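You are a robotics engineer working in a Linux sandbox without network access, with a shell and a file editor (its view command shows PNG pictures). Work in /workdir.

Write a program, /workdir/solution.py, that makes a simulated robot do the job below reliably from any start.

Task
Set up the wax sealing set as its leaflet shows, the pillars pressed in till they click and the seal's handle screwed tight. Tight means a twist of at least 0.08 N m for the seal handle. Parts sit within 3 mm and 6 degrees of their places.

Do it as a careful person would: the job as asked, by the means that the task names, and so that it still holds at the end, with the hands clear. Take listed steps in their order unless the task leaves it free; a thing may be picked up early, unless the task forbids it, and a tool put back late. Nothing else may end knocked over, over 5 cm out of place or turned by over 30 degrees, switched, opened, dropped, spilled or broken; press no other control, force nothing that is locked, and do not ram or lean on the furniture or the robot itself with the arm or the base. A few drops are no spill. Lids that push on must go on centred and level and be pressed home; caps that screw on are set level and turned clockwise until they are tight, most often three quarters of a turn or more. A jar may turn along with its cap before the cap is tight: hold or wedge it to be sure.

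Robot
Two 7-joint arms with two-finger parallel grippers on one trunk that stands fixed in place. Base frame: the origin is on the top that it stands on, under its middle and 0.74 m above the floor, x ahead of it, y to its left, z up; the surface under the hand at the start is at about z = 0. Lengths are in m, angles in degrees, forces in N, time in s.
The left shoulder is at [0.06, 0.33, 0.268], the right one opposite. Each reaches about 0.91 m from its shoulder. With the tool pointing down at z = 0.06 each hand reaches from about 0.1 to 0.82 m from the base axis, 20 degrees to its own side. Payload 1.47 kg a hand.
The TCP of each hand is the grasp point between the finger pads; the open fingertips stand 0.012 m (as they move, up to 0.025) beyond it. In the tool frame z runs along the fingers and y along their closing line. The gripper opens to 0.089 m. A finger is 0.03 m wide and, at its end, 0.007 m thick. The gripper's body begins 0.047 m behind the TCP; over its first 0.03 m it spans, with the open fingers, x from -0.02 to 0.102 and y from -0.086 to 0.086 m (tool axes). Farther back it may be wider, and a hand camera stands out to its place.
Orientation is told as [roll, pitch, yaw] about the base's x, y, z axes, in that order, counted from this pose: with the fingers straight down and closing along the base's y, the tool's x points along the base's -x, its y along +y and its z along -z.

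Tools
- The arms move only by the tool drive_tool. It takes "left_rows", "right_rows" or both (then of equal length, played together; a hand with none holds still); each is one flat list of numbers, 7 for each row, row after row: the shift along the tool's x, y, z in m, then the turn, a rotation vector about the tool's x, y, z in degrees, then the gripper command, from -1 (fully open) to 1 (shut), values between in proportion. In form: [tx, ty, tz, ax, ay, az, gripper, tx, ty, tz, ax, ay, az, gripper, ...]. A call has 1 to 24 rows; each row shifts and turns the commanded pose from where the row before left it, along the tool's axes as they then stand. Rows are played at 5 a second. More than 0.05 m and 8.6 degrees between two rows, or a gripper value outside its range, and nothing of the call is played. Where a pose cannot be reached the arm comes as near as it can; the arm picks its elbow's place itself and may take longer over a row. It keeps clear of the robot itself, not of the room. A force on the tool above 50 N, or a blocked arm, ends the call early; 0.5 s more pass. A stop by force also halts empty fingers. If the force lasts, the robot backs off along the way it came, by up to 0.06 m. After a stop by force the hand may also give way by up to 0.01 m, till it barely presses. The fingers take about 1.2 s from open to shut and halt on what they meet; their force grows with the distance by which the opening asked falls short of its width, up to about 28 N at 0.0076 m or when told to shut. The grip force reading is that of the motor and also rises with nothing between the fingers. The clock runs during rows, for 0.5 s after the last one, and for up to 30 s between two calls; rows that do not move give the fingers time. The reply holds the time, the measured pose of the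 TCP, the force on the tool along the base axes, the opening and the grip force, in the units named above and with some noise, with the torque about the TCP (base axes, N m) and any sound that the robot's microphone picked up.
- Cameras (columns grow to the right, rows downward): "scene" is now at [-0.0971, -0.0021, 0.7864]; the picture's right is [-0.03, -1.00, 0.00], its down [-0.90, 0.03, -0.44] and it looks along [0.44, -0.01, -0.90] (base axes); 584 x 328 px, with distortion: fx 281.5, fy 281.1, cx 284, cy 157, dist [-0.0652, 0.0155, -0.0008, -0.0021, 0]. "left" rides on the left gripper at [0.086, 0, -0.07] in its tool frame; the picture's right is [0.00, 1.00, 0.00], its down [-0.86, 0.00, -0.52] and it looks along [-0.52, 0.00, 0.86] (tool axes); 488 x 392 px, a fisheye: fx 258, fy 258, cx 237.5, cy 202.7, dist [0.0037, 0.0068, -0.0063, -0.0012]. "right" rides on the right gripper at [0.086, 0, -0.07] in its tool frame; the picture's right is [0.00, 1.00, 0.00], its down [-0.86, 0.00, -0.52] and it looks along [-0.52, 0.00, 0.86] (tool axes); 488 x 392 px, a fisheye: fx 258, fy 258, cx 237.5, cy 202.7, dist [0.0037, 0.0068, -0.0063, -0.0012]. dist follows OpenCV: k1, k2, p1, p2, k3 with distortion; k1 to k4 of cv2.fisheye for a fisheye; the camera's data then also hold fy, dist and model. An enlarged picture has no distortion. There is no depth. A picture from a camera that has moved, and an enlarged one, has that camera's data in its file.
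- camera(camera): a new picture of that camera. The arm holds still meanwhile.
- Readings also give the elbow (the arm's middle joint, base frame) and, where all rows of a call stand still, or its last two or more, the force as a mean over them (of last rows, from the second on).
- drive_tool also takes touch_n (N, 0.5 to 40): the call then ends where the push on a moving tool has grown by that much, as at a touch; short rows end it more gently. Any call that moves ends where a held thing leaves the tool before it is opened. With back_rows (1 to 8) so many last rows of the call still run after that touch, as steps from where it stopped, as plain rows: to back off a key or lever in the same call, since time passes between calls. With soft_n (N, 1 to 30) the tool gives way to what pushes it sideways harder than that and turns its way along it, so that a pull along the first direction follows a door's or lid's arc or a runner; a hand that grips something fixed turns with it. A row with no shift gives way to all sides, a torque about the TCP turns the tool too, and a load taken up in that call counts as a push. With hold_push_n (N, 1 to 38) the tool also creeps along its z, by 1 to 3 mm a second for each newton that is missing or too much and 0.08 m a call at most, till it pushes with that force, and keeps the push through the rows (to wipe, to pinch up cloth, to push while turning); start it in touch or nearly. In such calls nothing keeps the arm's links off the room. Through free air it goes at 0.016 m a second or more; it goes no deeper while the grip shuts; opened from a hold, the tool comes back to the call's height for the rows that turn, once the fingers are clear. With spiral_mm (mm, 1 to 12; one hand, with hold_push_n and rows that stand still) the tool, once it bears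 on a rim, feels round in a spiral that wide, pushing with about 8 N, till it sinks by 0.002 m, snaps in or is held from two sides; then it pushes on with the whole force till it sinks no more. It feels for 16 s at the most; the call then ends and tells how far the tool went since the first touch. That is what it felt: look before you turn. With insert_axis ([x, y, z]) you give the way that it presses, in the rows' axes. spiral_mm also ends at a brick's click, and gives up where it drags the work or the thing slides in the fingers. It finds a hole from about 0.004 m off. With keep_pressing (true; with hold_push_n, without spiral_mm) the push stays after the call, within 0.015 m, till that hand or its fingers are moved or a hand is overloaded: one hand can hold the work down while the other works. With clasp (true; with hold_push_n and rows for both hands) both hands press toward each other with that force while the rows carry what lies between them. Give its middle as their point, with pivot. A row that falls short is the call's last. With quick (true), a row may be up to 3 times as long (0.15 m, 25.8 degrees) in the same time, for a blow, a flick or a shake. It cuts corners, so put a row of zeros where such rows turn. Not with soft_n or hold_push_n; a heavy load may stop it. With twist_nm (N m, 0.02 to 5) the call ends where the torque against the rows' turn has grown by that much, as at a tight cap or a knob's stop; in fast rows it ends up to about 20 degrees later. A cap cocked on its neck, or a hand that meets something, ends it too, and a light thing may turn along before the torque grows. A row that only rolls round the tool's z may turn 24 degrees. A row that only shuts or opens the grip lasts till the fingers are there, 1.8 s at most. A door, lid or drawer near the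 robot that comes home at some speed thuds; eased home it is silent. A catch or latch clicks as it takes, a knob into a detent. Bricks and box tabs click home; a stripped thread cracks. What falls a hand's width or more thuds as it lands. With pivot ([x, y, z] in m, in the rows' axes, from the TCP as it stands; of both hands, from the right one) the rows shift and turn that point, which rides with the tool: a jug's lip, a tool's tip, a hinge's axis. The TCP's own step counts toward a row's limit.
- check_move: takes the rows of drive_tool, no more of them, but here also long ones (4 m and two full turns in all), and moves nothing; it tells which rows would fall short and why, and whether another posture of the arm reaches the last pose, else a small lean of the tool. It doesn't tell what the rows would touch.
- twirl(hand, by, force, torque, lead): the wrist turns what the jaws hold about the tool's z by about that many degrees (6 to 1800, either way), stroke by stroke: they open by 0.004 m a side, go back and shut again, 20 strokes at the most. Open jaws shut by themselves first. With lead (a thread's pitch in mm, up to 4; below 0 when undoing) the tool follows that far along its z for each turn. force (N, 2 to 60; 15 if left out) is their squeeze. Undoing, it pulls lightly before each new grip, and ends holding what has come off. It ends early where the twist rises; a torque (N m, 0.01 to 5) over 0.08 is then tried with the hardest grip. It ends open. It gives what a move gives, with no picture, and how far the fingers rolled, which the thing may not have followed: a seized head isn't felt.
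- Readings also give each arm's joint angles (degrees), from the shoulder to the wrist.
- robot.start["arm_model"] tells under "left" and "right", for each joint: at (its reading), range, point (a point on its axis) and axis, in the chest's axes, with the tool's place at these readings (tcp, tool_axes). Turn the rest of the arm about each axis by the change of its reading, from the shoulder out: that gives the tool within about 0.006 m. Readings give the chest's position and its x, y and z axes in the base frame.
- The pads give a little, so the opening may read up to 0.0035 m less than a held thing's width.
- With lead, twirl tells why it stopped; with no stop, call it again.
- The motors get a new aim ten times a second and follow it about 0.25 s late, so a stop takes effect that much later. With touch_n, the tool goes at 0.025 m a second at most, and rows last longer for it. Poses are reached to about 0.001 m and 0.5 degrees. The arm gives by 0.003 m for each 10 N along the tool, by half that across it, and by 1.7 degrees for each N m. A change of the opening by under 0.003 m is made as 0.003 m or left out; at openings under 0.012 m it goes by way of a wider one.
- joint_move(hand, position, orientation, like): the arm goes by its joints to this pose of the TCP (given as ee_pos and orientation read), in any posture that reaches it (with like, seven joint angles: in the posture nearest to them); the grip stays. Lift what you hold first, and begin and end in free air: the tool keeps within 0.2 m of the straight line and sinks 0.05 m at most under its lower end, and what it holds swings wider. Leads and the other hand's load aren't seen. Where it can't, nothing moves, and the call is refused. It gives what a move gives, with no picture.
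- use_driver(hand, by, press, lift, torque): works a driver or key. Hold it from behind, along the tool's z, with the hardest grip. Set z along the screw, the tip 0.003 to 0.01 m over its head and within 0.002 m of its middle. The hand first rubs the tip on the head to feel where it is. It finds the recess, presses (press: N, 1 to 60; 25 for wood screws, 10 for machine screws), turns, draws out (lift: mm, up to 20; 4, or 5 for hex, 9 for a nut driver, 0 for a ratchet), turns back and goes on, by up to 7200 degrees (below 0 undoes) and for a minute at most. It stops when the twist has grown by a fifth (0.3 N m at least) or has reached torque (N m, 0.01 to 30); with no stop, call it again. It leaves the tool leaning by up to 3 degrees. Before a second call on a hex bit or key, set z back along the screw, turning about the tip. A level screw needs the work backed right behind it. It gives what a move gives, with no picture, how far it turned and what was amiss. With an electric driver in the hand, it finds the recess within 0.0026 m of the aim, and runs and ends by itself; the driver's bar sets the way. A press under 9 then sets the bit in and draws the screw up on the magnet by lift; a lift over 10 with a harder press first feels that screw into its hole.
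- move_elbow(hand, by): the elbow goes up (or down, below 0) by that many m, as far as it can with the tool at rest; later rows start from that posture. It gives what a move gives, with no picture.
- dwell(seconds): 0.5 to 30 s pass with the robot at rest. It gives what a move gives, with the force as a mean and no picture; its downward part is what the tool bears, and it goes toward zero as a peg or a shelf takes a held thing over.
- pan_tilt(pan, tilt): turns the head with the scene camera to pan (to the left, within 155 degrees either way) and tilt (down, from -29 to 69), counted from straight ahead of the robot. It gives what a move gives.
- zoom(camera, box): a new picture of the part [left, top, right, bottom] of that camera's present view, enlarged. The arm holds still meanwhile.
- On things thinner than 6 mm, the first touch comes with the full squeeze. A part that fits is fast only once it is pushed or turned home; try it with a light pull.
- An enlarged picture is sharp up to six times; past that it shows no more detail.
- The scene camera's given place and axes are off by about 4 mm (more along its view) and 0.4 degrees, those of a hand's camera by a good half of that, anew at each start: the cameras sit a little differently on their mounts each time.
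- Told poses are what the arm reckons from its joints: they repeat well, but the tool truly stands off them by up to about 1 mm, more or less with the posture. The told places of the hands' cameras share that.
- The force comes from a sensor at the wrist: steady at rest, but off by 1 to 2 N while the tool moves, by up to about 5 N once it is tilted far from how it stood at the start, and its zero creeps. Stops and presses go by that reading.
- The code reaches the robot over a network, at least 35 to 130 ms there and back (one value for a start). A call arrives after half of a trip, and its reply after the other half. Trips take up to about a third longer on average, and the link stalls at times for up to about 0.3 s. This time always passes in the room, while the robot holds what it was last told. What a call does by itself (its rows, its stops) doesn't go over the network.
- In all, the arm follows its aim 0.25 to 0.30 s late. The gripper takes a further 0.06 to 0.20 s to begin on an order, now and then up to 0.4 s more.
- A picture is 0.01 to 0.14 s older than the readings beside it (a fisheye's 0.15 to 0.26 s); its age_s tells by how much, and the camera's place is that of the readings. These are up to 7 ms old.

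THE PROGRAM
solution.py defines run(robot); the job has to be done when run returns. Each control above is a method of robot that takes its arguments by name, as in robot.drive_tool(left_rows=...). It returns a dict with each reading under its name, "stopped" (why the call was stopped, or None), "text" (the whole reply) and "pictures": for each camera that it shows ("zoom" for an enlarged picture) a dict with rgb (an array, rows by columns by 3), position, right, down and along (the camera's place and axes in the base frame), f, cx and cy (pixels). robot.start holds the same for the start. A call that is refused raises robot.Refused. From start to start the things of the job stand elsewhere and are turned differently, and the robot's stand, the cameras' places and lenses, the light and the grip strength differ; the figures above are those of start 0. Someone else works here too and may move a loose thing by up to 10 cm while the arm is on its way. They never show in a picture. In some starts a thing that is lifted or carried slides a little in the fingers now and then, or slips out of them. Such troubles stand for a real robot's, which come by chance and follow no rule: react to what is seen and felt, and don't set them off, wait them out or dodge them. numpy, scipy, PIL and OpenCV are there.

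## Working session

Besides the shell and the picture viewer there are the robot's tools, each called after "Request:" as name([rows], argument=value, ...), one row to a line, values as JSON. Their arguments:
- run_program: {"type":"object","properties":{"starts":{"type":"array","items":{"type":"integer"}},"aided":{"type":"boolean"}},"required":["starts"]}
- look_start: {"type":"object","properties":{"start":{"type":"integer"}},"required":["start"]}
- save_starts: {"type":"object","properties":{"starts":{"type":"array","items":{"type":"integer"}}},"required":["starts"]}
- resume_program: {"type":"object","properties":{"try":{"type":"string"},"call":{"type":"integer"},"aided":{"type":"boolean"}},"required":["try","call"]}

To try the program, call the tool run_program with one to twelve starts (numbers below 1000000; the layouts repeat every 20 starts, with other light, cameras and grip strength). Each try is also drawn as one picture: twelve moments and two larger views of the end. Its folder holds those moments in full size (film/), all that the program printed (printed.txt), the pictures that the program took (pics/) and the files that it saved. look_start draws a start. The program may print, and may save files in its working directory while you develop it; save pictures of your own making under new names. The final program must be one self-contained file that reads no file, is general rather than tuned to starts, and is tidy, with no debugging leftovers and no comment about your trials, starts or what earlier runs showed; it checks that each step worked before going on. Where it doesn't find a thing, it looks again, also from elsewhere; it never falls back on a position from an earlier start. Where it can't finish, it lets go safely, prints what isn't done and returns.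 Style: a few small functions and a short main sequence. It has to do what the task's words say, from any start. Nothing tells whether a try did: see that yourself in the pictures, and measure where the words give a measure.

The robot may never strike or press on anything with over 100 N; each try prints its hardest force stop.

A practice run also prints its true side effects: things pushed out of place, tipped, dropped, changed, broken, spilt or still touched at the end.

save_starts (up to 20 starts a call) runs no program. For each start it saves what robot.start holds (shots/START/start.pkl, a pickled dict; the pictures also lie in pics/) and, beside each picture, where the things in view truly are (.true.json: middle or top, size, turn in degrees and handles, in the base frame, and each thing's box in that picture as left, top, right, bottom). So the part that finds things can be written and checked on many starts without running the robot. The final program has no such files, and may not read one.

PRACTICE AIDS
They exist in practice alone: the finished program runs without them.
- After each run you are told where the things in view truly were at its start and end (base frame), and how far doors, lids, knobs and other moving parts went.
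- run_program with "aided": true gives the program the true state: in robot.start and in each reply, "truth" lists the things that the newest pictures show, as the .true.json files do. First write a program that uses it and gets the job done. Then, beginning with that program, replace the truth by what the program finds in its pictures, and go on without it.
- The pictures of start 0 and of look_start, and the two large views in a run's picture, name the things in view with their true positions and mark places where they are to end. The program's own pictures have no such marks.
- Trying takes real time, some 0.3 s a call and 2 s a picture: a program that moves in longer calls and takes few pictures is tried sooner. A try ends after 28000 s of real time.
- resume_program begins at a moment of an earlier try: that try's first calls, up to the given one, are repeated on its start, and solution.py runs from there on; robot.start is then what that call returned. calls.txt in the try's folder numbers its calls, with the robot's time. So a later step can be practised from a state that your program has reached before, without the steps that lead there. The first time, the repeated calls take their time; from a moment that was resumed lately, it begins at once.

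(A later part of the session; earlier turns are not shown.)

```bash
cd /workdir && cat src/b_arm.py src/c_shapes.py && cat dev/off.py dev/ed.py dev/final.sh dev/build.sh
```

```text
# ---------------------------------------------------------------- arms

ELBOW_OUT, ELBOW_FOLD = 0.385, 175
OPEN = 0.089


class Arm:
    """One arm: its kinematics, and moves that keep the elbow up and in."""

    def __init__(self, rig, side):
        self.rig, self.side, self.grip = rig, side, -1.0
        self.sign = 1 if side == "left" else -1
        start = rig.robot.start
        model = start["arm_model"][side]
        chest = pose(start["chest position"], np.transpose(start["chest axes"]))
        self.q0, self.limits = np.array(model["at"]), np.array(model["range"])
        self.points = apply(chest, model["point"])
        self.axes = np.array([unit(chest[:3, :3] @ a) for a in model["axis"]])
        self.tool0 = chest @ pose(model["tcp"], Rotation.from_matrix(np.transpose(model["tool_axes"])).as_matrix())
        self.load = None          # the part in the fingers, and its pose in the tool's frame
        self.source = None        # the tool's pose when it took that part
        self.span = 0.0           # the part's width between the fingers

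    def read(self, name):
        return np.array(self.rig.last[f"{self.side}_{name}"], float)

    @property
    def tool(self):
        R = Rotation.from_euler("xyz", self.read("orientation"), degrees=True).as_matrix()
        return pose(self.read("ee_pos"), R @ DOWN)

    @property
    def shape(self):
        return hand_shape(round(1000 * float(self.read("grip_width"))))

    @property
    def links(self):
        """The upper arm and the forearm, roughly."""
        ball = lathe((35, -75), (78, -25), (78, 25), (35, 75), sides=8)
        joints = self.forward(self.read("joint angles"))[1][1::2, None] + [1.5 * ball, 1.2 * ball, ball]
        return Shape([("pale", np.vstack(joints[i:i + 2])) for i in (0, 1)], spacing=1)

    def forward(self, q):
        """Tool pose, and a point and the axis of each joint."""
        R, t, points, axes = np.eye(3), np.zeros(3), [], []
        for point, axis, change in zip(self.points, self.axes, np.radians(q - self.q0)):
            points.append(R @ point + t)
            axes.append(R @ axis)
            R = R @ cv2.Rodrigues(axis * change)[0]
            t = points[-1] - R @ point
        return pose(t, R) @ self.tool0, np.array(points), np.array(axes)

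    def follow(self, q, goal, rounds, free=np.ones(7)):
        """The least motion of the free joints to the goal, as the controller does it, and what is left over."""
        for _ in range(rounds):
            T, points, axes = self.forward(q)
            error = np.r_[goal[:3, 3] - T[:3, 3], cv2.Rodrigues(goal[:3, :3] @ T[:3, :3].T)[0].ravel()]
            if np.linalg.norm(error) < 3e-4:
                break
            J = np.vstack([np.cross(axes, T[:3, 3] - points).T, axes.T]) * free
            step = J.T @ np.linalg.solve(J @ J.T + 1e-5 * np.eye(6), error)
            q = q + np.degrees(step / max(1.0, np.abs(step).max() / 0.4))
        return q, np.linalg.norm(error)

    def slack(self, q):
        """Degrees left to the nearest joint limit; an elbow that is folded tight or stands out to the side counts alike."""
        elbow = self.forward(q)[1][3]
        return min((q - self.limits[:, 0]).min(), (self.limits[:, 1] - q).min(), ELBOW_FOLD - q[3],
                   500 * (ELBOW_OUT - self.sign * elbow[1]))

    def strain(self, point):
        """How far a point lies from the ring in which the arm works best."""
        return abs(np.hypot(*(point - self.points[0])[:2]) - 0.42)

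    def posture(self, goal):
        """Joint angles for a tool pose, or None where it is out of reach."""
        wrist = goal[:3, 3] - 0.2 * goal[:3, 2] - self.points[1]
        q = np.array([np.degrees(np.arctan2(wrist[1], wrist[0])) * self.axes[0, 2], -10, 0, 125, 0, 60, 0.0])
        now = self.forward(q)[0][:3, :3]
        left = (swing(now[:, 2], goal[:3, 2]) @ now).T @ goal[:3, :3]
        q[6] = np.degrees(np.arctan2(left[1, 0], left[0, 0])) * (self.axes[6] @ self.tool0[:3, 2])
        for q[2] in (0, 15, 30, 45):
            q, error = self.follow(q, goal, 14, np.arange(7) != 2)
            if error > 1e-3 or self.sign * self.forward(q)[1][3, 1] < ELBOW_OUT - 0.03:
                break
        q[6] = (q[6] + 180) % 360 - 180
        return q if error < 1e-3 and self.slack(q) > 2 else None

    def play(self, path, **options):
        """Drives through the poses, one row each."""
        rows, last = [], self.tool
        for T in path:
            step = inverse(last) @ T
            rows += [*step[:3, 3], *np.degrees(rotvec(step[:3, :3])), self.grip]
            last = T
        return self.rig.call("drive_tool", **{f"{self.side}_rows": [float(v) for v in rows]}, **options)

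    def rest(self, rows=1, **options):
        return self.play([self.tool] * rows, **options)

    def drive(self, path):
        """Drives through the poses unhindered, and comes to rest."""
        for i in range(0, len(path), 22):
            if self.play(path[i:i + 22] + 2 * path[i:i + 22][-1:])["stopped"]:
                raise Trouble(f"the {self.side} hand was stopped: {self.rig.last['stopped']}")

    def slide(self, goal, step=0.03, within=0.001):
        """A straight move that has to get there."""
        for _ in range(2):
            if np.linalg.norm(self.tool[:3, 3] - goal[:3, 3]) > within or angle(self.tool[:3, 0], goal[:3, 0]) > 1:
                self.drive(line(self.tool, goal, step))
        if np.linalg.norm(self.tool[:3, 3] - goal[:3, 3]) > 0.003 or angle(self.tool[:3, 2], goal[:3, 2]) > 3:
            raise Trouble(f"the {self.side} hand fell short of {goal[:3, 3].round(3)}")

    def creep(self, goal, force, step=0.001):
        """A slow, straight move that ends at a touch; tells whether it did."""
        path = line(self.tool, goal, step)
        for i in range(0, len(path), 24):
            if self.play(path[i:i + 24], touch_n=force)["stopped"]:
                return True
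        return False

    def route(self, start, goal):
        """The straight way to a reachable goal, with the wrist turning the way that its range allows."""
        roll = (self.posture(goal)[6] - self.read("joint angles")[6]) * (self.axes[6] @ self.tool0[:3, 2])
        return line(start, goal, 0.035, roll)

    def rearrange(self, goal, clear):
        """Goes by the joints into the preferred posture, as high above the goal as the swing needs to be clear."""
        for lift in np.outer((0, 0.02, 0.04, 0.07, 0.1, 0.15), Z):
            start, end = self.follow(self.read("joint angles"), shifted(self.tool, lift), 10)[0], self.posture(shifted(goal, lift))
            if end is not None and all(clear(self.forward(q)[0]) for q in np.linspace(start, end, 16)):
                self.slide(shifted(self.tool, lift), within=0.003)
                angles = Rotation.from_matrix(goal[:3, :3] @ DOWN).as_euler("xyz", degrees=True)
                self.rig.call("joint_move", hand=self.side, position=(goal[:3, 3] + lift).tolist(),
                              orientation=angles.tolist(), like=end.tolist())
                return
        raise Trouble(f"the {self.side} arm has no room to change its posture")

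    def sweep(self, goal, clear):
        """A long move in free air: straight as far as the joints allow it, else by the joints."""
        for _ in range(8):
            q, path, good = self.read("joint angles"), self.route(self.tool, goal), 0
            for T in path:
                q, best = self.follow(q, T, 3)[0], self.posture(T)
                if self.slack(q) < 1 or best is not None and (abs(q[2] - best[2]) > 28 or self.slack(q) < min(8, self.slack(best) - 3)):
                    break
                good += 1
            self.drive(path[:good])
            if good == len(path):
                break
            self.rearrange(next(T for T in path[good:] if self.posture(T) is not None), clear)
        self.slide(goal, within=0.003)

    def jaws(self, width):
        """Sets the opening; 0 squeezes."""
        grip = max(-1.0, 1 - 2 * width / OPEN)
        if self.grip != grip:
            self.grip = grip
            self.rest()

    def holds(self):
        return self.span - 0.004 < self.read("grip_width") < self.span + 0.002

    def withdraw(self, opening):
        self.jaws(opening)
        self.slide(self.tool @ pose(-0.035 * Z), step=0.01, within=0.003)



# ---------------------------------------------------------------- shapes (given in mm, kept in m)

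# Bounds on redness log(R/G), on log(R/G) + log(B/G), and on log brightness over the picture's median.
COLOURS = {"brass": ((-0.08, -2, -2), (0.6, -0.38, 2)), "red": ((0.36, 0.15, -2), (0.85, 0.75, -0.1)),
           "wax": ((0.4, 0.45, -2), (2, 2, 2)), "walnut": ((0.12, -0.07, -2), (0.4, 0.2, -0.1)),
           "slate": ((-0.12, -0.1, -1.4), (0.08, 0.12, -0.2)), "white": ((-0.04, -0.13, 0.04), (0.11, 0.1, 2)),
           "green": ((-0.14, -0.35, -0.7), (0.04, -0.04, 0.5)), "pale": ((-0.06, -0.13, -0.35), (0.08, 0.15, 2))}


def box(xs, ys, zs):
    return np.array(list(product(xs, ys, zs))) / 1000


def lathe(*profile, at=(0, 0), sides=32):
    """Points of a convex body turned about z from (radius, height) pairs."""
    turns = np.arange(sides) * 2 * np.pi / sides
    return np.array([(at[0] + r * np.cos(t), at[1] + r * np.sin(t), z) for r, z in profile for t in turns]) / 1000


def creases(points, spacing):
    """Samples along the edges of a convex body: place, step along the edge, and the normals on both sides."""
    hull, samples = ConvexHull(points), []
    normals = hull.equations[:, :3]
    for i, (triangle, others) in enumerate(zip(hull.simplices, hull.neighbors)):
        for k, j in enumerate(others):
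            if j > i and normals[i] @ normals[j] < 0.9999:
                a, b = points[np.delete(triangle, k)]
                n = max(1, round(np.linalg.norm(b - a) / spacing))
                samples += [(a + (b - a) * (s + 0.5) / n, (b - a) / n, normals[i], normals[j]) for s in range(n)]
    return np.array(samples)


class Shape:
    """A thing made of convex pieces, some of a known colour, with the mouths of holes on its top."""

    def __init__(self, pieces, mouths=(), spacing=0.001):
        self.pieces, self.corners = pieces, np.vstack([points for _, points in pieces])
        self.middle, self.half = (self.corners.min(0) + self.corners.max(0)) / 2, np.ptp(self.corners, axis=0) / 2
        self.radius = np.linalg.norm(self.corners - self.middle, axis=1).max()
        self.over = pose(2 * pieces[0][1].mean(0), spin(X, 180))
        planes = [np.unique(ConvexHull(points).equations.round(7), axis=0) for _, points in pieces]
        self.planes, self.starts = np.vstack(planes), np.cumsum([0] + [len(p) for p in planes[:-1]])
        samples = [creases(points, spacing) for _, points in pieces]
        inside, around, inset = [], [], max(0.0015, 0.03 * self.radius)
        for (colour, points), edges in zip(pieces, samples):
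            for p, _, left, right in RANDOM.choice(edges, 32 if colour else 0):
                centre, half, out = points.mean(0), np.ptp(points, axis=0) / 2, unit(left + right)
                inside.append((*centre + (p - centre) * np.maximum(0.6, 1 - inset / half), list(COLOURS).index(colour)))
                if self.distance((p + 4 * inset * out)[None])[0] > 1.5 * inset:
                    around.append((*p + 4 * inset * out, inside[-1][3], *out))
        self.inside, self.around = np.array(inside), np.array(around)
        for mouth in mouths:
            edge = creases(np.vstack([mouth, mouth.mean(0) - Z]), spacing)
            samples.append([(p, step, Z, 0 * Z) for p, step, _, _ in edge if abs(step[2]) < 1e-9])
        self.points, self.tangents, self.left, self.right = np.transpose(np.concatenate(samples), (1, 0, 2))
        self.sharp = (self.left * self.right).sum(1) < 0.5

    def distance(self, points):
        """At least how far each point lies outside the shape."""
        heights = points @ self.planes[:, :3].T + self.planes[:, 3]
        return np.maximum.reduceat(heights, self.starts, axis=1).min(1)

    def hides(self, points, eye, margin):
        """Which of the points lie behind the shape, grown by the margin; a piece that holds the eye hides nothing."""
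        near = points @ self.planes[:, :3].T + self.planes[:, 3] - margin
        far = self.planes[:, :3] @ eye + self.planes[:, 3] - margin
        crossing = near / (near - far + 1e-12)
        enter = np.maximum.reduceat(np.where(near > 0, np.where(far > 0, 2, crossing), 0), self.starts, axis=1)
        leave = np.minimum.reduceat(np.where((near <= 0) & (far > 0), crossing, 1), self.starts, axis=1)
        return ((enter < leave) & (np.maximum.reduceat(far, self.starts) > 0)).any(1)

    def outline(self, eye):
        """Points and tangents of the edges that an eye sees."""
        sight = eye - self.points
        left, right = (self.left * sight).sum(1) > 0, (self.right * sight).sum(1) > 0
        seen = np.flatnonzero((left != right) | (left & self.sharp))
        seen = seen[~self.hides(self.points[seen], eye, -1e-4)]
        return self.points[seen], self.tangents[seen]


WELL, POCKET = np.array([-34, 0]), np.array([58, 0])
HOLES = [np.array([x, y]) for x in (-32, 32) for y in (-19, 19)]
SHEET = np.vstack([box((-210, 210), (0, 2), (0,)), box((-210, 210), (143, 145), (265,))])

SLATE = Shape([("slate", box((-88, 88), (-45, 45), (0, 20)))],
              [lathe((19.7, 20), at=WELL), box(POCKET[0] + np.array([-12.5, 12.5]), (-12.5, 12.5), (20,))]
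              + [lathe((3.6, 20), at=WELL + hole) for hole in HOLES], spacing=0.003)
TEA_LIGHT = Shape([(None, lathe((19, 0), (19, 15.7))), ("white", lathe((18, 14), (18, 15)))])
PILLAR = Shape([("brass", lathe((6, 7), (6, 55))), (None, lathe((2.6, 0), (3.4, 0.9), (3.4, 61.1), (2.6, 62)))])
PLATE = Shape([("walnut", box((-42, 42), (-28, 28), (0, 8)))],
              [lathe((15.2, 8))] + [lathe((4, 8), at=hole) for hole in HOLES], spacing=0.002)
SPOON = Shape([(None, lathe((8, 0), (13, 11))), ("brass", lathe((18.5, 11), (18.5, 12.5))),
               ("wax", lathe((13.5, 12), (13.5, 12.7))), ("brass", box((17, 50), (-2.8, 2.8), (11.2, 13))),
               ("walnut", lathe((3.7, 48), (6.1, 54.5), (6.1, 94), (3.7, 97.5), at=(-13, 0)) @ spin(Y, -90))])
DIE = Shape([("brass", box((-12, 12), (-12, 12), (0, 13.5))), (None, lathe((2.5, 13.5), (2.5, 22), (1.5, 23)))])
HANDLE = Shape([("brass", lathe((7.5, 0), (7.5, 12))), ("red", lathe((7.5, 12), (6, 22))),
                ("red", lathe((6, 22), (12.2, 41), (12.5, 58.5), (6.3, 66)))])

BOARD = Shape([("green", box((-310, 310), (-120, 120), (0, 8)))], spacing=0.005)
HOLDERS = Shape([(None, box((-291, -114), (45, 75), (8, 24))), (None, box((135, 195), (35, 85), (8, 24))),
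                 (None, box((-268, -200), (-61, -19), (8, 15.5))),
                 (None, lathe((2.5, 8), (2.5, 17), at=(240, -40), sides=8))], spacing=0.003)
LEAFLET = Shape([("pale", SHEET), (None, np.vstack([SHEET, box((-210, 210), (193,), (0,))]))], spacing=0.008)
TABLE = Shape([(None, box((-1500, 1500), (-1500, 1500), (-500, 0))), (None, box((-130, 20), (-45, 45), (0, 700)))], spacing=1)
WALL = Shape([(None, box((-1500, 1500), (-1500, -575), (0, 1500)))], spacing=1)
TRUNK = Shape([("white", lathe(*profile, at=(60, y), sides=12)) for y in (-330, 330)
               for profile in (((62, 0), (62, 22)), ((45, 0), (70, 200), (70, 340)))], spacing=1)


def tip_reach(width):
    """How far the fingertips stand beyond the TCP at this opening."""
    return np.sqrt(0.055 ** 2 - (width / 2 - 0.009) ** 2) - 0.0299


@cache
def hand_shape(width_mm):
    """The hand in its tool frame, and a cloud of points all over it and its camera."""
    w, tip = width_mm / 2, 1000 * tip_reach(width_mm / 1000)
    blocks = [((-22, 22), (-50, 50), (-80, -46)), ((-56, 38), (-50, 56), (-190, -80)), ((-45, 45), (-45, 45), (-290, -190))]
    for s in (-1, 1):
        blocks += [((-15.5, 15.5), (s * w, s * (w + 7)), (tip - 40, tip)), ((-8, 8), (s * w, s * (w + 43)), (-80, tip - 55)),
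                   ((-8, 8), (s * (w + 7), s * (w + 14)), (tip - 40, tip - 8)),
                   ((-17, 17), (s * (w + 1), s * (w + 20)), (-46, tip - 38))]
    camera = (70, 102), (-16, 16), (-95, -58)
    shape = Shape([("pale", box(*block)) for block in blocks] + [(None, box(*camera))], spacing=1)
    shape.cloud = np.vstack([box(*[np.linspace(a, b, int(abs(b - a) / (5 - min(block[2]) / 10)) + 2) for a, b in block])
                             for block in blocks + [camera]])
    return shape
import sys,json,pickle,glob,time,numpy as np
sys.path.insert(0,'/workdir')
import solution as S
from solution import *
from PIL import Image
S.note=lambda *a:None
def pic(path):
    d=json.load(open(path[:-4]+'.json')); d={k:(np.array(v) if isinstance(v,list) else v) for k,v in d.items()}
    d['rgb']=np.array(Image.open(path).convert('RGB')); return d
def truths(s):
    out={}
    for f in glob.glob(f'/workdir/shots/{s%20}/pics/*.true.json'):
        for t in json.load(open(f))['things']: out[t['name'],tuple(t['centre'])]=t
    return list(out.values())
def tr(s,name): return [t for t in truths(s) if name in t['name']]
def ckpt(run,call=None):
    fs=sorted(glob.glob(f'/workdir/runs/{run}/ck_*.pkl'),key=lambda f:int(f.split('ck_')[1][:-4]))
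    fs=[f for f in fs if call is None or int(f.split('ck_')[1][:-4])<=call]
    class Rb:
        Refused=Exception
        def dwell(s,**k): return s.start
    r=Rb(); r.start=pickle.load(open(fs[-1],'rb'))['start']
    return restore(r,fs[-1])
def zooms(run):
    """call number -> picture file"""
    calls=[l.split() for l in open(f'/workdir/runs/{run}/calls.txt')]
    return dict(zip([int(c[0]) for c in calls if c[-1]=='zoom'],sorted(glob.glob(f'/workdir/runs/{run}/pics/*_zoom.png'),key=lambda f:int(f.split('/')[-1].split('_')[0]))))
def views_at(run,call,rig,subject,side,n=2):
    z=zooms(run); ks=[k for k in z if k<=call][-n:]
    return [View(pic(z[k]),rig.mounts[side],rig.tints[side],rig.screens(subject)) for k in ks]
def draw(views,items,path='/tmp/a.png',scale=1.5):
    ims=[]
    for v in views:
        im=cv2.resize(v.rgb.clip(0,255).astype('uint8'),None,fx=scale,fy=scale)
        for (shape,T),c in zip(items,[(0,255,0),(255,0,255),(0,255,255),(255,255,0)]):
            p,_=shape.outline(apply(inverse(T),v.camera[:3,3]))
            for x,y in (v.pixels(apply(T,p))+0.5)*scale: cv2.circle(im,(int(x),int(y)),1,c,-1)
        ims.append(im)
    h=max(i.shape[0] for i in ims)
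    Image.fromarray(np.hstack([np.pad(i,((0,h-i.shape[0]),(0,0),(0,0))) for i in ims])).save(path)
def shp(n): return Shape(n,spacing=1) if isinstance(n,list) else SHAPES[n] if isinstance(n,str) else hand_shape(n)
def load(path):
    """rig, dump and views of a fit_/sight_/plan_ dump"""
    import os
    D=pickle.load(open(path,'rb')); run=path.split('/')[-2]
    g=ckpt(run); g.things={k:(shp(s),T) for k,(s,T) in D['things'].items()}; g.mounts,g.tints,g.head,g.last=D['mounts'],D['tints'],D['head'],D['last']
    for a,l in zip(g.arms,D['loads']):
        a.load=l and (next(p for p in PARTS if p.name==l[0]),l[1]); a.span=l[2] if l else 0
    g.shunned=[(g.arms[s=='right'],T) for s,T in D['shunned']]
    vs=[View(p,m,t,[(shp(s),T) for s,T in sc]) for p,m,t,sc in D.get('raw',[])]
    part=next((p for p in PARTS+[FOOT] if p.name==D.get('part')),None)
    return g,D,vs,part
S.DUMP=False
def sub(p,pairs):
    p='/workdir/src/'+p; s=open(p).read()
    for a,b in pairs:
        assert s.count(a)==1,(p,a,s.count(a))
        s=s.replace(a,b)
    open(p,'w').write(s)
def between(p,a,b,new):
    p='/workdir/src/'+p; s=open(p).read(); i=s.index(a); j=s.index(b,i) if b else len(s)
    open(p,'w').write(s[:i]+new+s[j:])
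#!/bin/bash
cd /workdir; cat src/[a-h]_*.py | grep -v -E '^\s*(note|say|checkpoint)\(' > ${1:-solution.py}
python3 - ${1:-solution.py} <<'P'
import ast,sys,re,builtins
s=open(sys.argv[1]).read(); t=ast.parse(s)
names=[n for n in ast.walk(t) if isinstance(n,ast.Name)]
stored={n.id for n in names if isinstance(n.ctx,ast.Store)}|{n.name for n in ast.walk(t) if isinstance(n,(ast.FunctionDef,ast.ClassDef))}|{a.arg for n in ast.walk(t) if isinstance(n,ast.arguments) for a in n.args+n.kwonlyargs+[x for x in (n.vararg,n.kwarg) if x]}|{(a.asname or a.name) for n in ast.walk(t) if isinstance(n,(ast.Import,ast.ImportFrom)) for a in n.names}|{n.name for n in ast.walk(t) if isinstance(n,ast.ExceptHandler) and n.name}
loaded={n.id for n in names if isinstance(n.ctx,ast.Load)}; attrs={n.attr for n in ast.walk(t) if isinstance(n,ast.Attribute) and isinstance(n.ctx,ast.Load)}
print('undefined',loaded-stored-set(dir(builtins))); print('unused',stored-loaded-attrs)
print('unused attrs',{n.attr for n in ast.walk(t) if isinstance(n,ast.Attribute) and isinstance(n.ctx,ast.Store)}-attrs)
for f in ast.walk(t):
    if isinstance(f,ast.FunctionDef):
        st={n.id for n in ast.walk(f) if isinstance(n,ast.Name) and isinstance(n.ctx,ast.Store)}|{a.arg for a in f.args.args}; ld={n.id for n in ast.walk(f) if isinstance(n,ast.Name) and isinstance(n.ctx,ast.Load)}
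        if st-ld-{'_','self'}: print(f.name,st-ld-{'_'})
print(len(s.splitlines()),'lines; longest',max(map(len,s.splitlines())),'over 125:',sum(len(l)>125 for l in s.splitlines()))
P
#!/bin/bash
cd /workdir; cat src/[a-h]_*.py dev/help.py "$@" > solution.py; python3 -c "import ast;ast.parse(open('solution.py').read())"
```

```bash
cd /workdir && cat src/f_parts.py
```

```text
# ---------------------------------------------------------------- the parts

@dataclass(eq=False)
class Part:
    """A part of the set; lengths in m, angles in degrees."""
    name: str
    shape: Shape
    rests: list                   # how it may lie about
    step: int                     # the least turn about its z that leaves it the same; 15 for round ones
    seat: np.ndarray = None       # its place on the slate
    entry: float = 0.0            # how far above the seat it begins to go in
    pinches: list = None          # points to grip, with its width there and the turns that bring y across it; the best first
    lean: int = 15                # how far the tool may lean when it is put in
    tilts: tuple = (0,)           # at which it may be set down on the way


def seat(at, z, yaw=0):
    return pose(np.r_[at, z] / 1000, spin(Z, yaw))


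def lying(z, tilt):
    return pose(z * Z / 1000, spin(Y, tilt))


def pinch(z, width, x=0, rolls=(0,), axis=X):
    return np.array([x, 0, z]) / 1000, width / 1000, [spin(axis, roll) for roll in rolls]


FOOT = Part("slate foot", SLATE, [lying(8, 0)], 360)
CANDLE = Part("tea light", TEA_LIGHT, [lying(8, 0)], 15, seat(WELL, 15), 0.005, [pinch(z, 38) for z in (12, 8, 4)], tilts=(0, 90))
PILLARS = [Part(f"pillar {i + 1}", PILLAR, [lying(15, 0), lying(14, 90)], 15, seat(WELL + hole, 14), 0.006,
                [pinch(z, 12) for z in (44, 31, 18, 51, 11)] + [pinch(31, 62, rolls=(90,))], lean=45, tilts=(90,))
           for i, hole in enumerate(HOLES)]
STOVE = Part("stove plate", PLATE, [lying(16, 0), lying(8, 0)], 180, seat(WELL, 68.2), 0.007,
             [pinch(4, 56), pinch(4, 84, rolls=(90,), axis=Z)], lean=38)
LADLE = Part("spoon", SPOON, [lying(8, 4), lying(13, 0)], 360, seat(WELL, 65.8, 180), 0.011,
             [pinch(13, 12, x, range(0, 360, 10)) for x in (72, 58, 88)] + [pinch(11.7, 37)], lean=45, tilts=(4, -60))
SEAL = Part("die", DIE, [lying(8, 0), lying(20, 90)], 90, seat(POCKET, 16), 0.004, [pinch(9.5, 24)], tilts=(0, 40))
KNOB = Part("handle", HANDLE, [lying(8, 0), lying(15.5, 83)], 15, seat(POCKET, 34), 0.005,
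            [pinch(50, 24.5)], lean=2, tilts=(0, 83))
PARTS = [CANDLE, *PILLARS, STOVE, LADLE, SEAL, KNOB]
THREAD, PITCH = 0.004, 0.001      # the handle is screwed down this far below its seat


def tidied(part, T):
    """The same pose, turned about the part's own axis so that its y is as level as its symmetry allows."""
    if angle(T[:3, 2], Z) < 0.5:
        return T
    turns = range(0, 360, 1 if part.step == 15 else part.step)
    return min((T @ turn(Z, a) for a in turns), key=lambda same: same[2, 0])


def off_seat(rig, part):
    """The part's pose, told from its seat."""
    return inverse(rig.place_of(FOOT.name) @ part.seat) @ rig.place_of(part.name)


def seated(rig, part):
    error = off_seat(rig, part)
    twist = (np.degrees(np.arctan2(error[1, 0], error[0, 0])) + part.step / 2) % part.step - part.step / 2
    return (np.hypot(*error[:2, 3]) < 0.0025 and -0.003 - THREAD * (part is KNOB) < error[2, 3] < 0.0022
            and angle(error[:3, 2], Z) < 4.5 and (part.step == 15 or abs(twist) < 5))


def depth(rig, shape, T, slate=False):
    """How far a shape reaches down into the top, the board or, if asked, the floor of the slate's holes."""
    depths = []
    for name, level in [("table", 0), ("board", 0.008)] + [(FOOT.name, 0.014)] * slate:
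        corners = apply(inverse(rig.place_of(name)) @ T, shape.corners)
        depths += list(level - corners[(np.abs(corners) < rig.things[name][0].half - 0.005)[:, :2].all(1), 2])
    return max(depths)


def intrusion(rig, shape, T):
    """How far a shape reaches into the leaflet from its front or its sides."""
    up_the_sheet = 0.2 * (SHEET[-1] - SHEET[-5])
    return max(0, -LEAFLET.distance(apply(inverse(rig.place_of("leaflet")) @ T, shape.corners) + up_the_sheet).min())


def sunk(rig, part, T):
    """A penalty on poses that reach deep into what the part lies on, or into the leaflet."""
    return (100 * max(0, depth(rig, part.shape, T, slate=part is not FOOT) - 0.004)
            + 10 * max(0, intrusion(rig, part.shape, T) - 0.012))


def remember(rig, part, T):
    """Notes a part's pose, settled on what it lies on. The leaflet must stand behind it,
    and the slate takes along what stands on it."""
    deep = depth(rig, part.shape, T)
    T = tidied(part, shifted(T, deep * (abs(deep) < 0.0025) * Z))
    rig.things[part.name] = part.shape, T
    rig.things["leaflet"] = LEAFLET, rig.place_of("leaflet") @ pose(intrusion(rig, part.shape, T) * Y)
    for rider in rig.placed if part is FOOT else ():
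        rig.things[rider.name] = rider.shape, T @ rider.seat


def ways_to_lie(part):
    """The part's rests on the board, mostly, and on the bare top and on the slate."""
    return [shifted(rest, z * Z) for rest in part.rests for z in (0, 0, -0.008, 0.02 * (part is not FOOT))]


# ---------------------------------------------------------------- finding things

def find_furniture(rig, view):
    """The board by its colour, and the leaflet by its outline along the board's far side; roughly, from the head."""
    def facing(turns, middles):
        return (turns[:, 0, 1] > 0.96) & (middles[:, 0] < 0.8)
    wobble = np.array([0.012, 0.012, 0, 0, 0, 2])
    starts = [search(BOARD, [view], [pose()], facing, wobble)[0] for _ in range(4)]
    board, score = best_fit(BOARD, [view], starts, 2 * wobble, 40, doubt=LEVEL, reach=0.02)
    note('board', round(score, 2))
    if score < 0.25:
        raise Trouble("the board is not in sight")
    starts = [board @ pose(at) for at in box(range(-250, 251, 25), range(110, 270, 25), (0,))]
    leaflet = best_fit(LEAFLET, [view], starts, doubt=LEVEL, reach=0.02)[0]
    rig.things.update(board=(BOARD, board), holders=(HOLDERS, board), leaflet=(LEAFLET, leaflet), wall=(WALL, pose(board[1, 3] * Y)))


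def balance(rig, camera, view):
    """Takes a camera's colour cast out, by the board's green."""
    spots = apply(rig.place_of("board"), box(range(-300, 301, 10), range(-110, 111, 10), (8,)))
    light = np.log(view.sample(view.pixels(spots)[None])[0] + 4)
    light = light[np.isfinite(light).all(1)]
    if len(light) > 50:
        rig.tints[camera] = rig.tints[camera] * np.exp(np.median(light - light[:, 1:2], 0) - (-0.04, 0, -0.12))


def spot(rig, part, views, least=0.6):
    """Notes where the views show the part, roughly; tells whether they do."""
    def allowed(turns, middles):
        x, y, z = apply(inverse(rig.place_of("board")), middles).T
        in_view = LEAFLET.distance(apply(inverse(rig.place_of("leaflet")), middles + 0.02 * Z)) > 0
        return (abs(x) < 0.55) & (abs(y) < 0.3) & (z > 0) & (z < 0.11) & in_view & (TRUNK.distance(middles) > 0.03)
    reach = 0.001 + 0.04 * part.shape.radius
    T, merit = search(part.shape, views, ways_to_lie(part), allowed, np.array([reach, reach, 0.002, 1, 1, 10]))
    if merit >= least:
        rig.things[part.name] = part.shape, T
        for view in views:
            view.discount(part.shape, T)
    return merit >= least


def views_from_elsewhere(rig):
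    """Close views of the board and the top around it, a stretch at a time."""
    for x in (0, -0.17, 0.17, -0.33, 0.33):
        target = apply(rig.place_of("board"), (x, 0, 0.01))
        yield rig.look(rig.by_ease(target), target, 0.2, None, 2)


def sought(rig, part):
    """Each time round, notes another place where the part may be."""
    if part.name in rig.things:
        yield
    for views in chain(map(Rig.survey, [rig] * 2), views_from_elsewhere(rig)):
        for _ in range(2):
            if spot(rig, part, views, 0.45):
                yield


def close_fit(rig, part, views, T):
    """The part's exact pose near T, and the part of its edges that the views bear out."""
    shape = part.shape

    def near(turns, middles):
        return np.linalg.norm(middles - apply(T, shape.middle), axis=1) < 0.02 + shape.radius / 2 + 2 * shape.middle[0]

    tumbled = [pose((height - (shape.corners @ R[2]).min()) * Z, R) for height in (0, 0.008, 0.028)
               for R in Rotation.random(100, RANDOM).as_matrix()]
    found = [search(shape, views, rests, near, np.array([0.002, 0.002, 0.003, 8, 8, 10]))
             for rests in ([pose(T[2, 3] * Z, T[:3, :3])], ways_to_lie(part), ways_to_lie(part), tumbled, tumbled)]
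    starts = [T] + [start for start, _ in found]
    if part is FOOT:
        starts += [start @ turn(Z, 180) for start in starts]
    if part in (FOOT, STOVE):
        starts = [start if start[2, 2] > 0 else start @ shape.over for start in starts]
    wobble = np.array([0.001] * 3 + [0.2 / shape.radius] * 3)
    T = best_fit(shape, views, starts, wobble, 24, partial(sunk, rig, part))[0]
    T, score = best_fit(shape, views, [T], wobble / 2, 8, partial(sunk, rig, part))
    up = np.sign(T[2, 2]) * T[:3, 2]
    tilt = angle(up, Z)
    if tilt < 20:
        middle, R = apply(T, shape.middle), swing(up, Z) @ T[:3, :3]
        level = fit(shape, views, pose(middle - R @ shape.middle, R), FREE[:3] + LEVEL[3:], 0.0015)
        note('level', round(tilt, 1), round(score, 2), round(level[1], 2))
        T, score = level if tilt < 2.5 or level[1] > score - 0.06 * (tilt < 8) else (T, score)
    return T, score * (max(merit for _, merit in found) > 0.3)


def wick(view, T):
    """Above 0 where the view shows a wick on top of a tea light at T, below 0 where it shows a bare face."""
    if angle(view.camera[:3, 3] - T[:3, 3], T[:3, 2]) > 70:
        return 0
    face = apply(T, box(np.linspace(-12, 12, 49), np.linspace(-12, 12, 49), (17,))).reshape(49, 49, 3)
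    light = np.log(np.nan_to_num(view.sample(view.pixels(face))).mean(2) + 4)
    return np.abs(cv2.GaussianBlur(light, (0, 0), 0.6) - cv2.GaussianBlur(light, (0, 0), 3))[12:-12, 12:-12].max() - 0.06


def stud(view, T):
    """Above 0 where the view shows a stud on top of a die at T, below 0 where it shows none."""
    points, _, offset, clear, share = view.edges(DIE, T, 0.001)
    return (share * (apply(inverse(T), points)[:, 2] > 0.0145)) @ (clear * np.exp(-(offset / 0.0005) ** 2) - 0.1)


def right_way_up(rig, part, views, T, foot):
    """The wick tells a tea light's ends apart, and the stud a die's. A pillar's ends look alike:
    its foot is taken to be the end nearer to where that last was."""
    if part in (CANDLE, SEAL):
        mark = wick if part is CANDLE else stud
        return max(T, T @ part.shape.over, key=lambda way: sum(mark(view, way) for view in views) - sunk(rig, part, way))
    if part in PILLARS:
        return min(T, T @ part.shape.over, key=lambda way: np.linalg.norm(way[:3, 3] - foot))
    return T


def locate(rig, part, anchored=False):
    """Measures the part's pose from close by, or against the slate; looks from more sides in doubt,
    and searches where the part is gone."""
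    foot = rig.things.get(part.name, (None, pose(-Z)))[1][:3, 3]
    for _ in sought(rig, part):
        (shape, T), views = rig.things[part.name], []
        for least in (0.55, 0.42):
            middle = apply(T, shape.middle)
            views = rig.look(rig.by_ease(middle), middle, 0.1 if anchored else shape.radius + 0.02, part.name, 2, views)
            for view in views[-2:] * anchored:
                rig.anchor(view, FOOT.name)
            T, score = close_fit(rig, part, views, T)
            note('fit', part.name, mm(T), round(angle(T[:3, 2], Z), 1), round(score, 2))
            if score > least and np.linalg.norm(apply(T, shape.middle) - middle) < 0.018:
                return remember(rig, part, right_way_up(rig, part, views, T, foot))
            if score < 0.2:
                break
        del rig.things[part.name]
    raise Trouble(f"the {part.name} is nowhere to be seen")


def calibrate(rig, arm):
    """Finds how a hand's camera really sits, from three views of the slate."""
    for _ in sought(rig, FOOT):
        views = rig.look([arm], apply(rig.place_of(FOOT.name), 0.02 * Z), 0.115, FOOT.name, 3, twist=80)
        balance(rig, arm.side, views[0])
        del rig.things[FOOT.name]
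        if not spot(rig, FOOT, views):
            continue
        T, results = rig.place_of(FOOT.name), []
        for yaw in np.arctan2(T[1, 0], T[0, 0]) * 180 / np.pi + np.array([0, 180, 2, 182, -2, 178]):
            for view in views:
                view.camera = view.told
            start = pose((*T[:2, 3], 0.008), spin(Z, yaw))
            results.append((*fit(SLATE, views, start, LEVEL, 0.008, mount_doubt=MOUNT), inverse(views[0].told) @ views[0].camera))
        T, score, mount = max(results, key=lambda result: result[1])
        note('calib', arm.side, mm(T), round(np.degrees(np.arctan2(T[1, 0], T[0, 0])), 2), round(score, 2), mm(mount), deg(mount))
        if score > 0.45:
            rig.things[FOOT.name], rig.mounts[arm.side] = (SLATE, T), mount
            return
        del rig.things[FOOT.name]
    raise Trouble("the slate foot is nowhere to be seen")


def get_bearings(rig):
    """Finds the board, the leaflet and the slate, calibrates the cameras, and notes where the parts lie."""
    for arm in rig.arms:
        rig.park(arm)
    rig.call("pan_tilt", pan=0, tilt=65)
    rig.head = camera_pose(rig.call("camera", camera="scene")["pictures"]["scene"])
    wide = rig.picture("scene", box((100, 680), (-500, 450), (0, 150)))
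    find_furniture(rig, wide)
    balance(rig, "scene", wide)
    for arm in rig.arms:
        calibrate(rig, arm)
    views = rig.survey()
    board = fit(BOARD, views[2:], rig.place_of("board"), LEVEL, 0.014)[0]
    rig.things.update(board=(BOARD, board), holders=(HOLDERS, board))
    fit(BOARD, views[:2], board, FIXED, 0.014, mount_doubt=MOUNT)
    rig.mounts["scene"] = inverse(views[0].told) @ views[0].camera
    wide.camera = wide.told @ rig.mounts["scene"]
    rig.things["leaflet"] = LEAFLET, fit(LEAFLET, [wide] + views[2:], rig.place_of("leaflet"), LEVEL, 0.02)[0]
    for part in (STOVE, CANDLE, LADLE, KNOB, SEAL, *PILLARS):
        spot(rig, part, views)
    note('bearings', {k: (*mm(v[1]).round().astype(int).tolist(), round(np.degrees(np.arctan2(v[1][1, 0], v[1][0, 0])))) for k, v in rig.things.items()})
    return True
```

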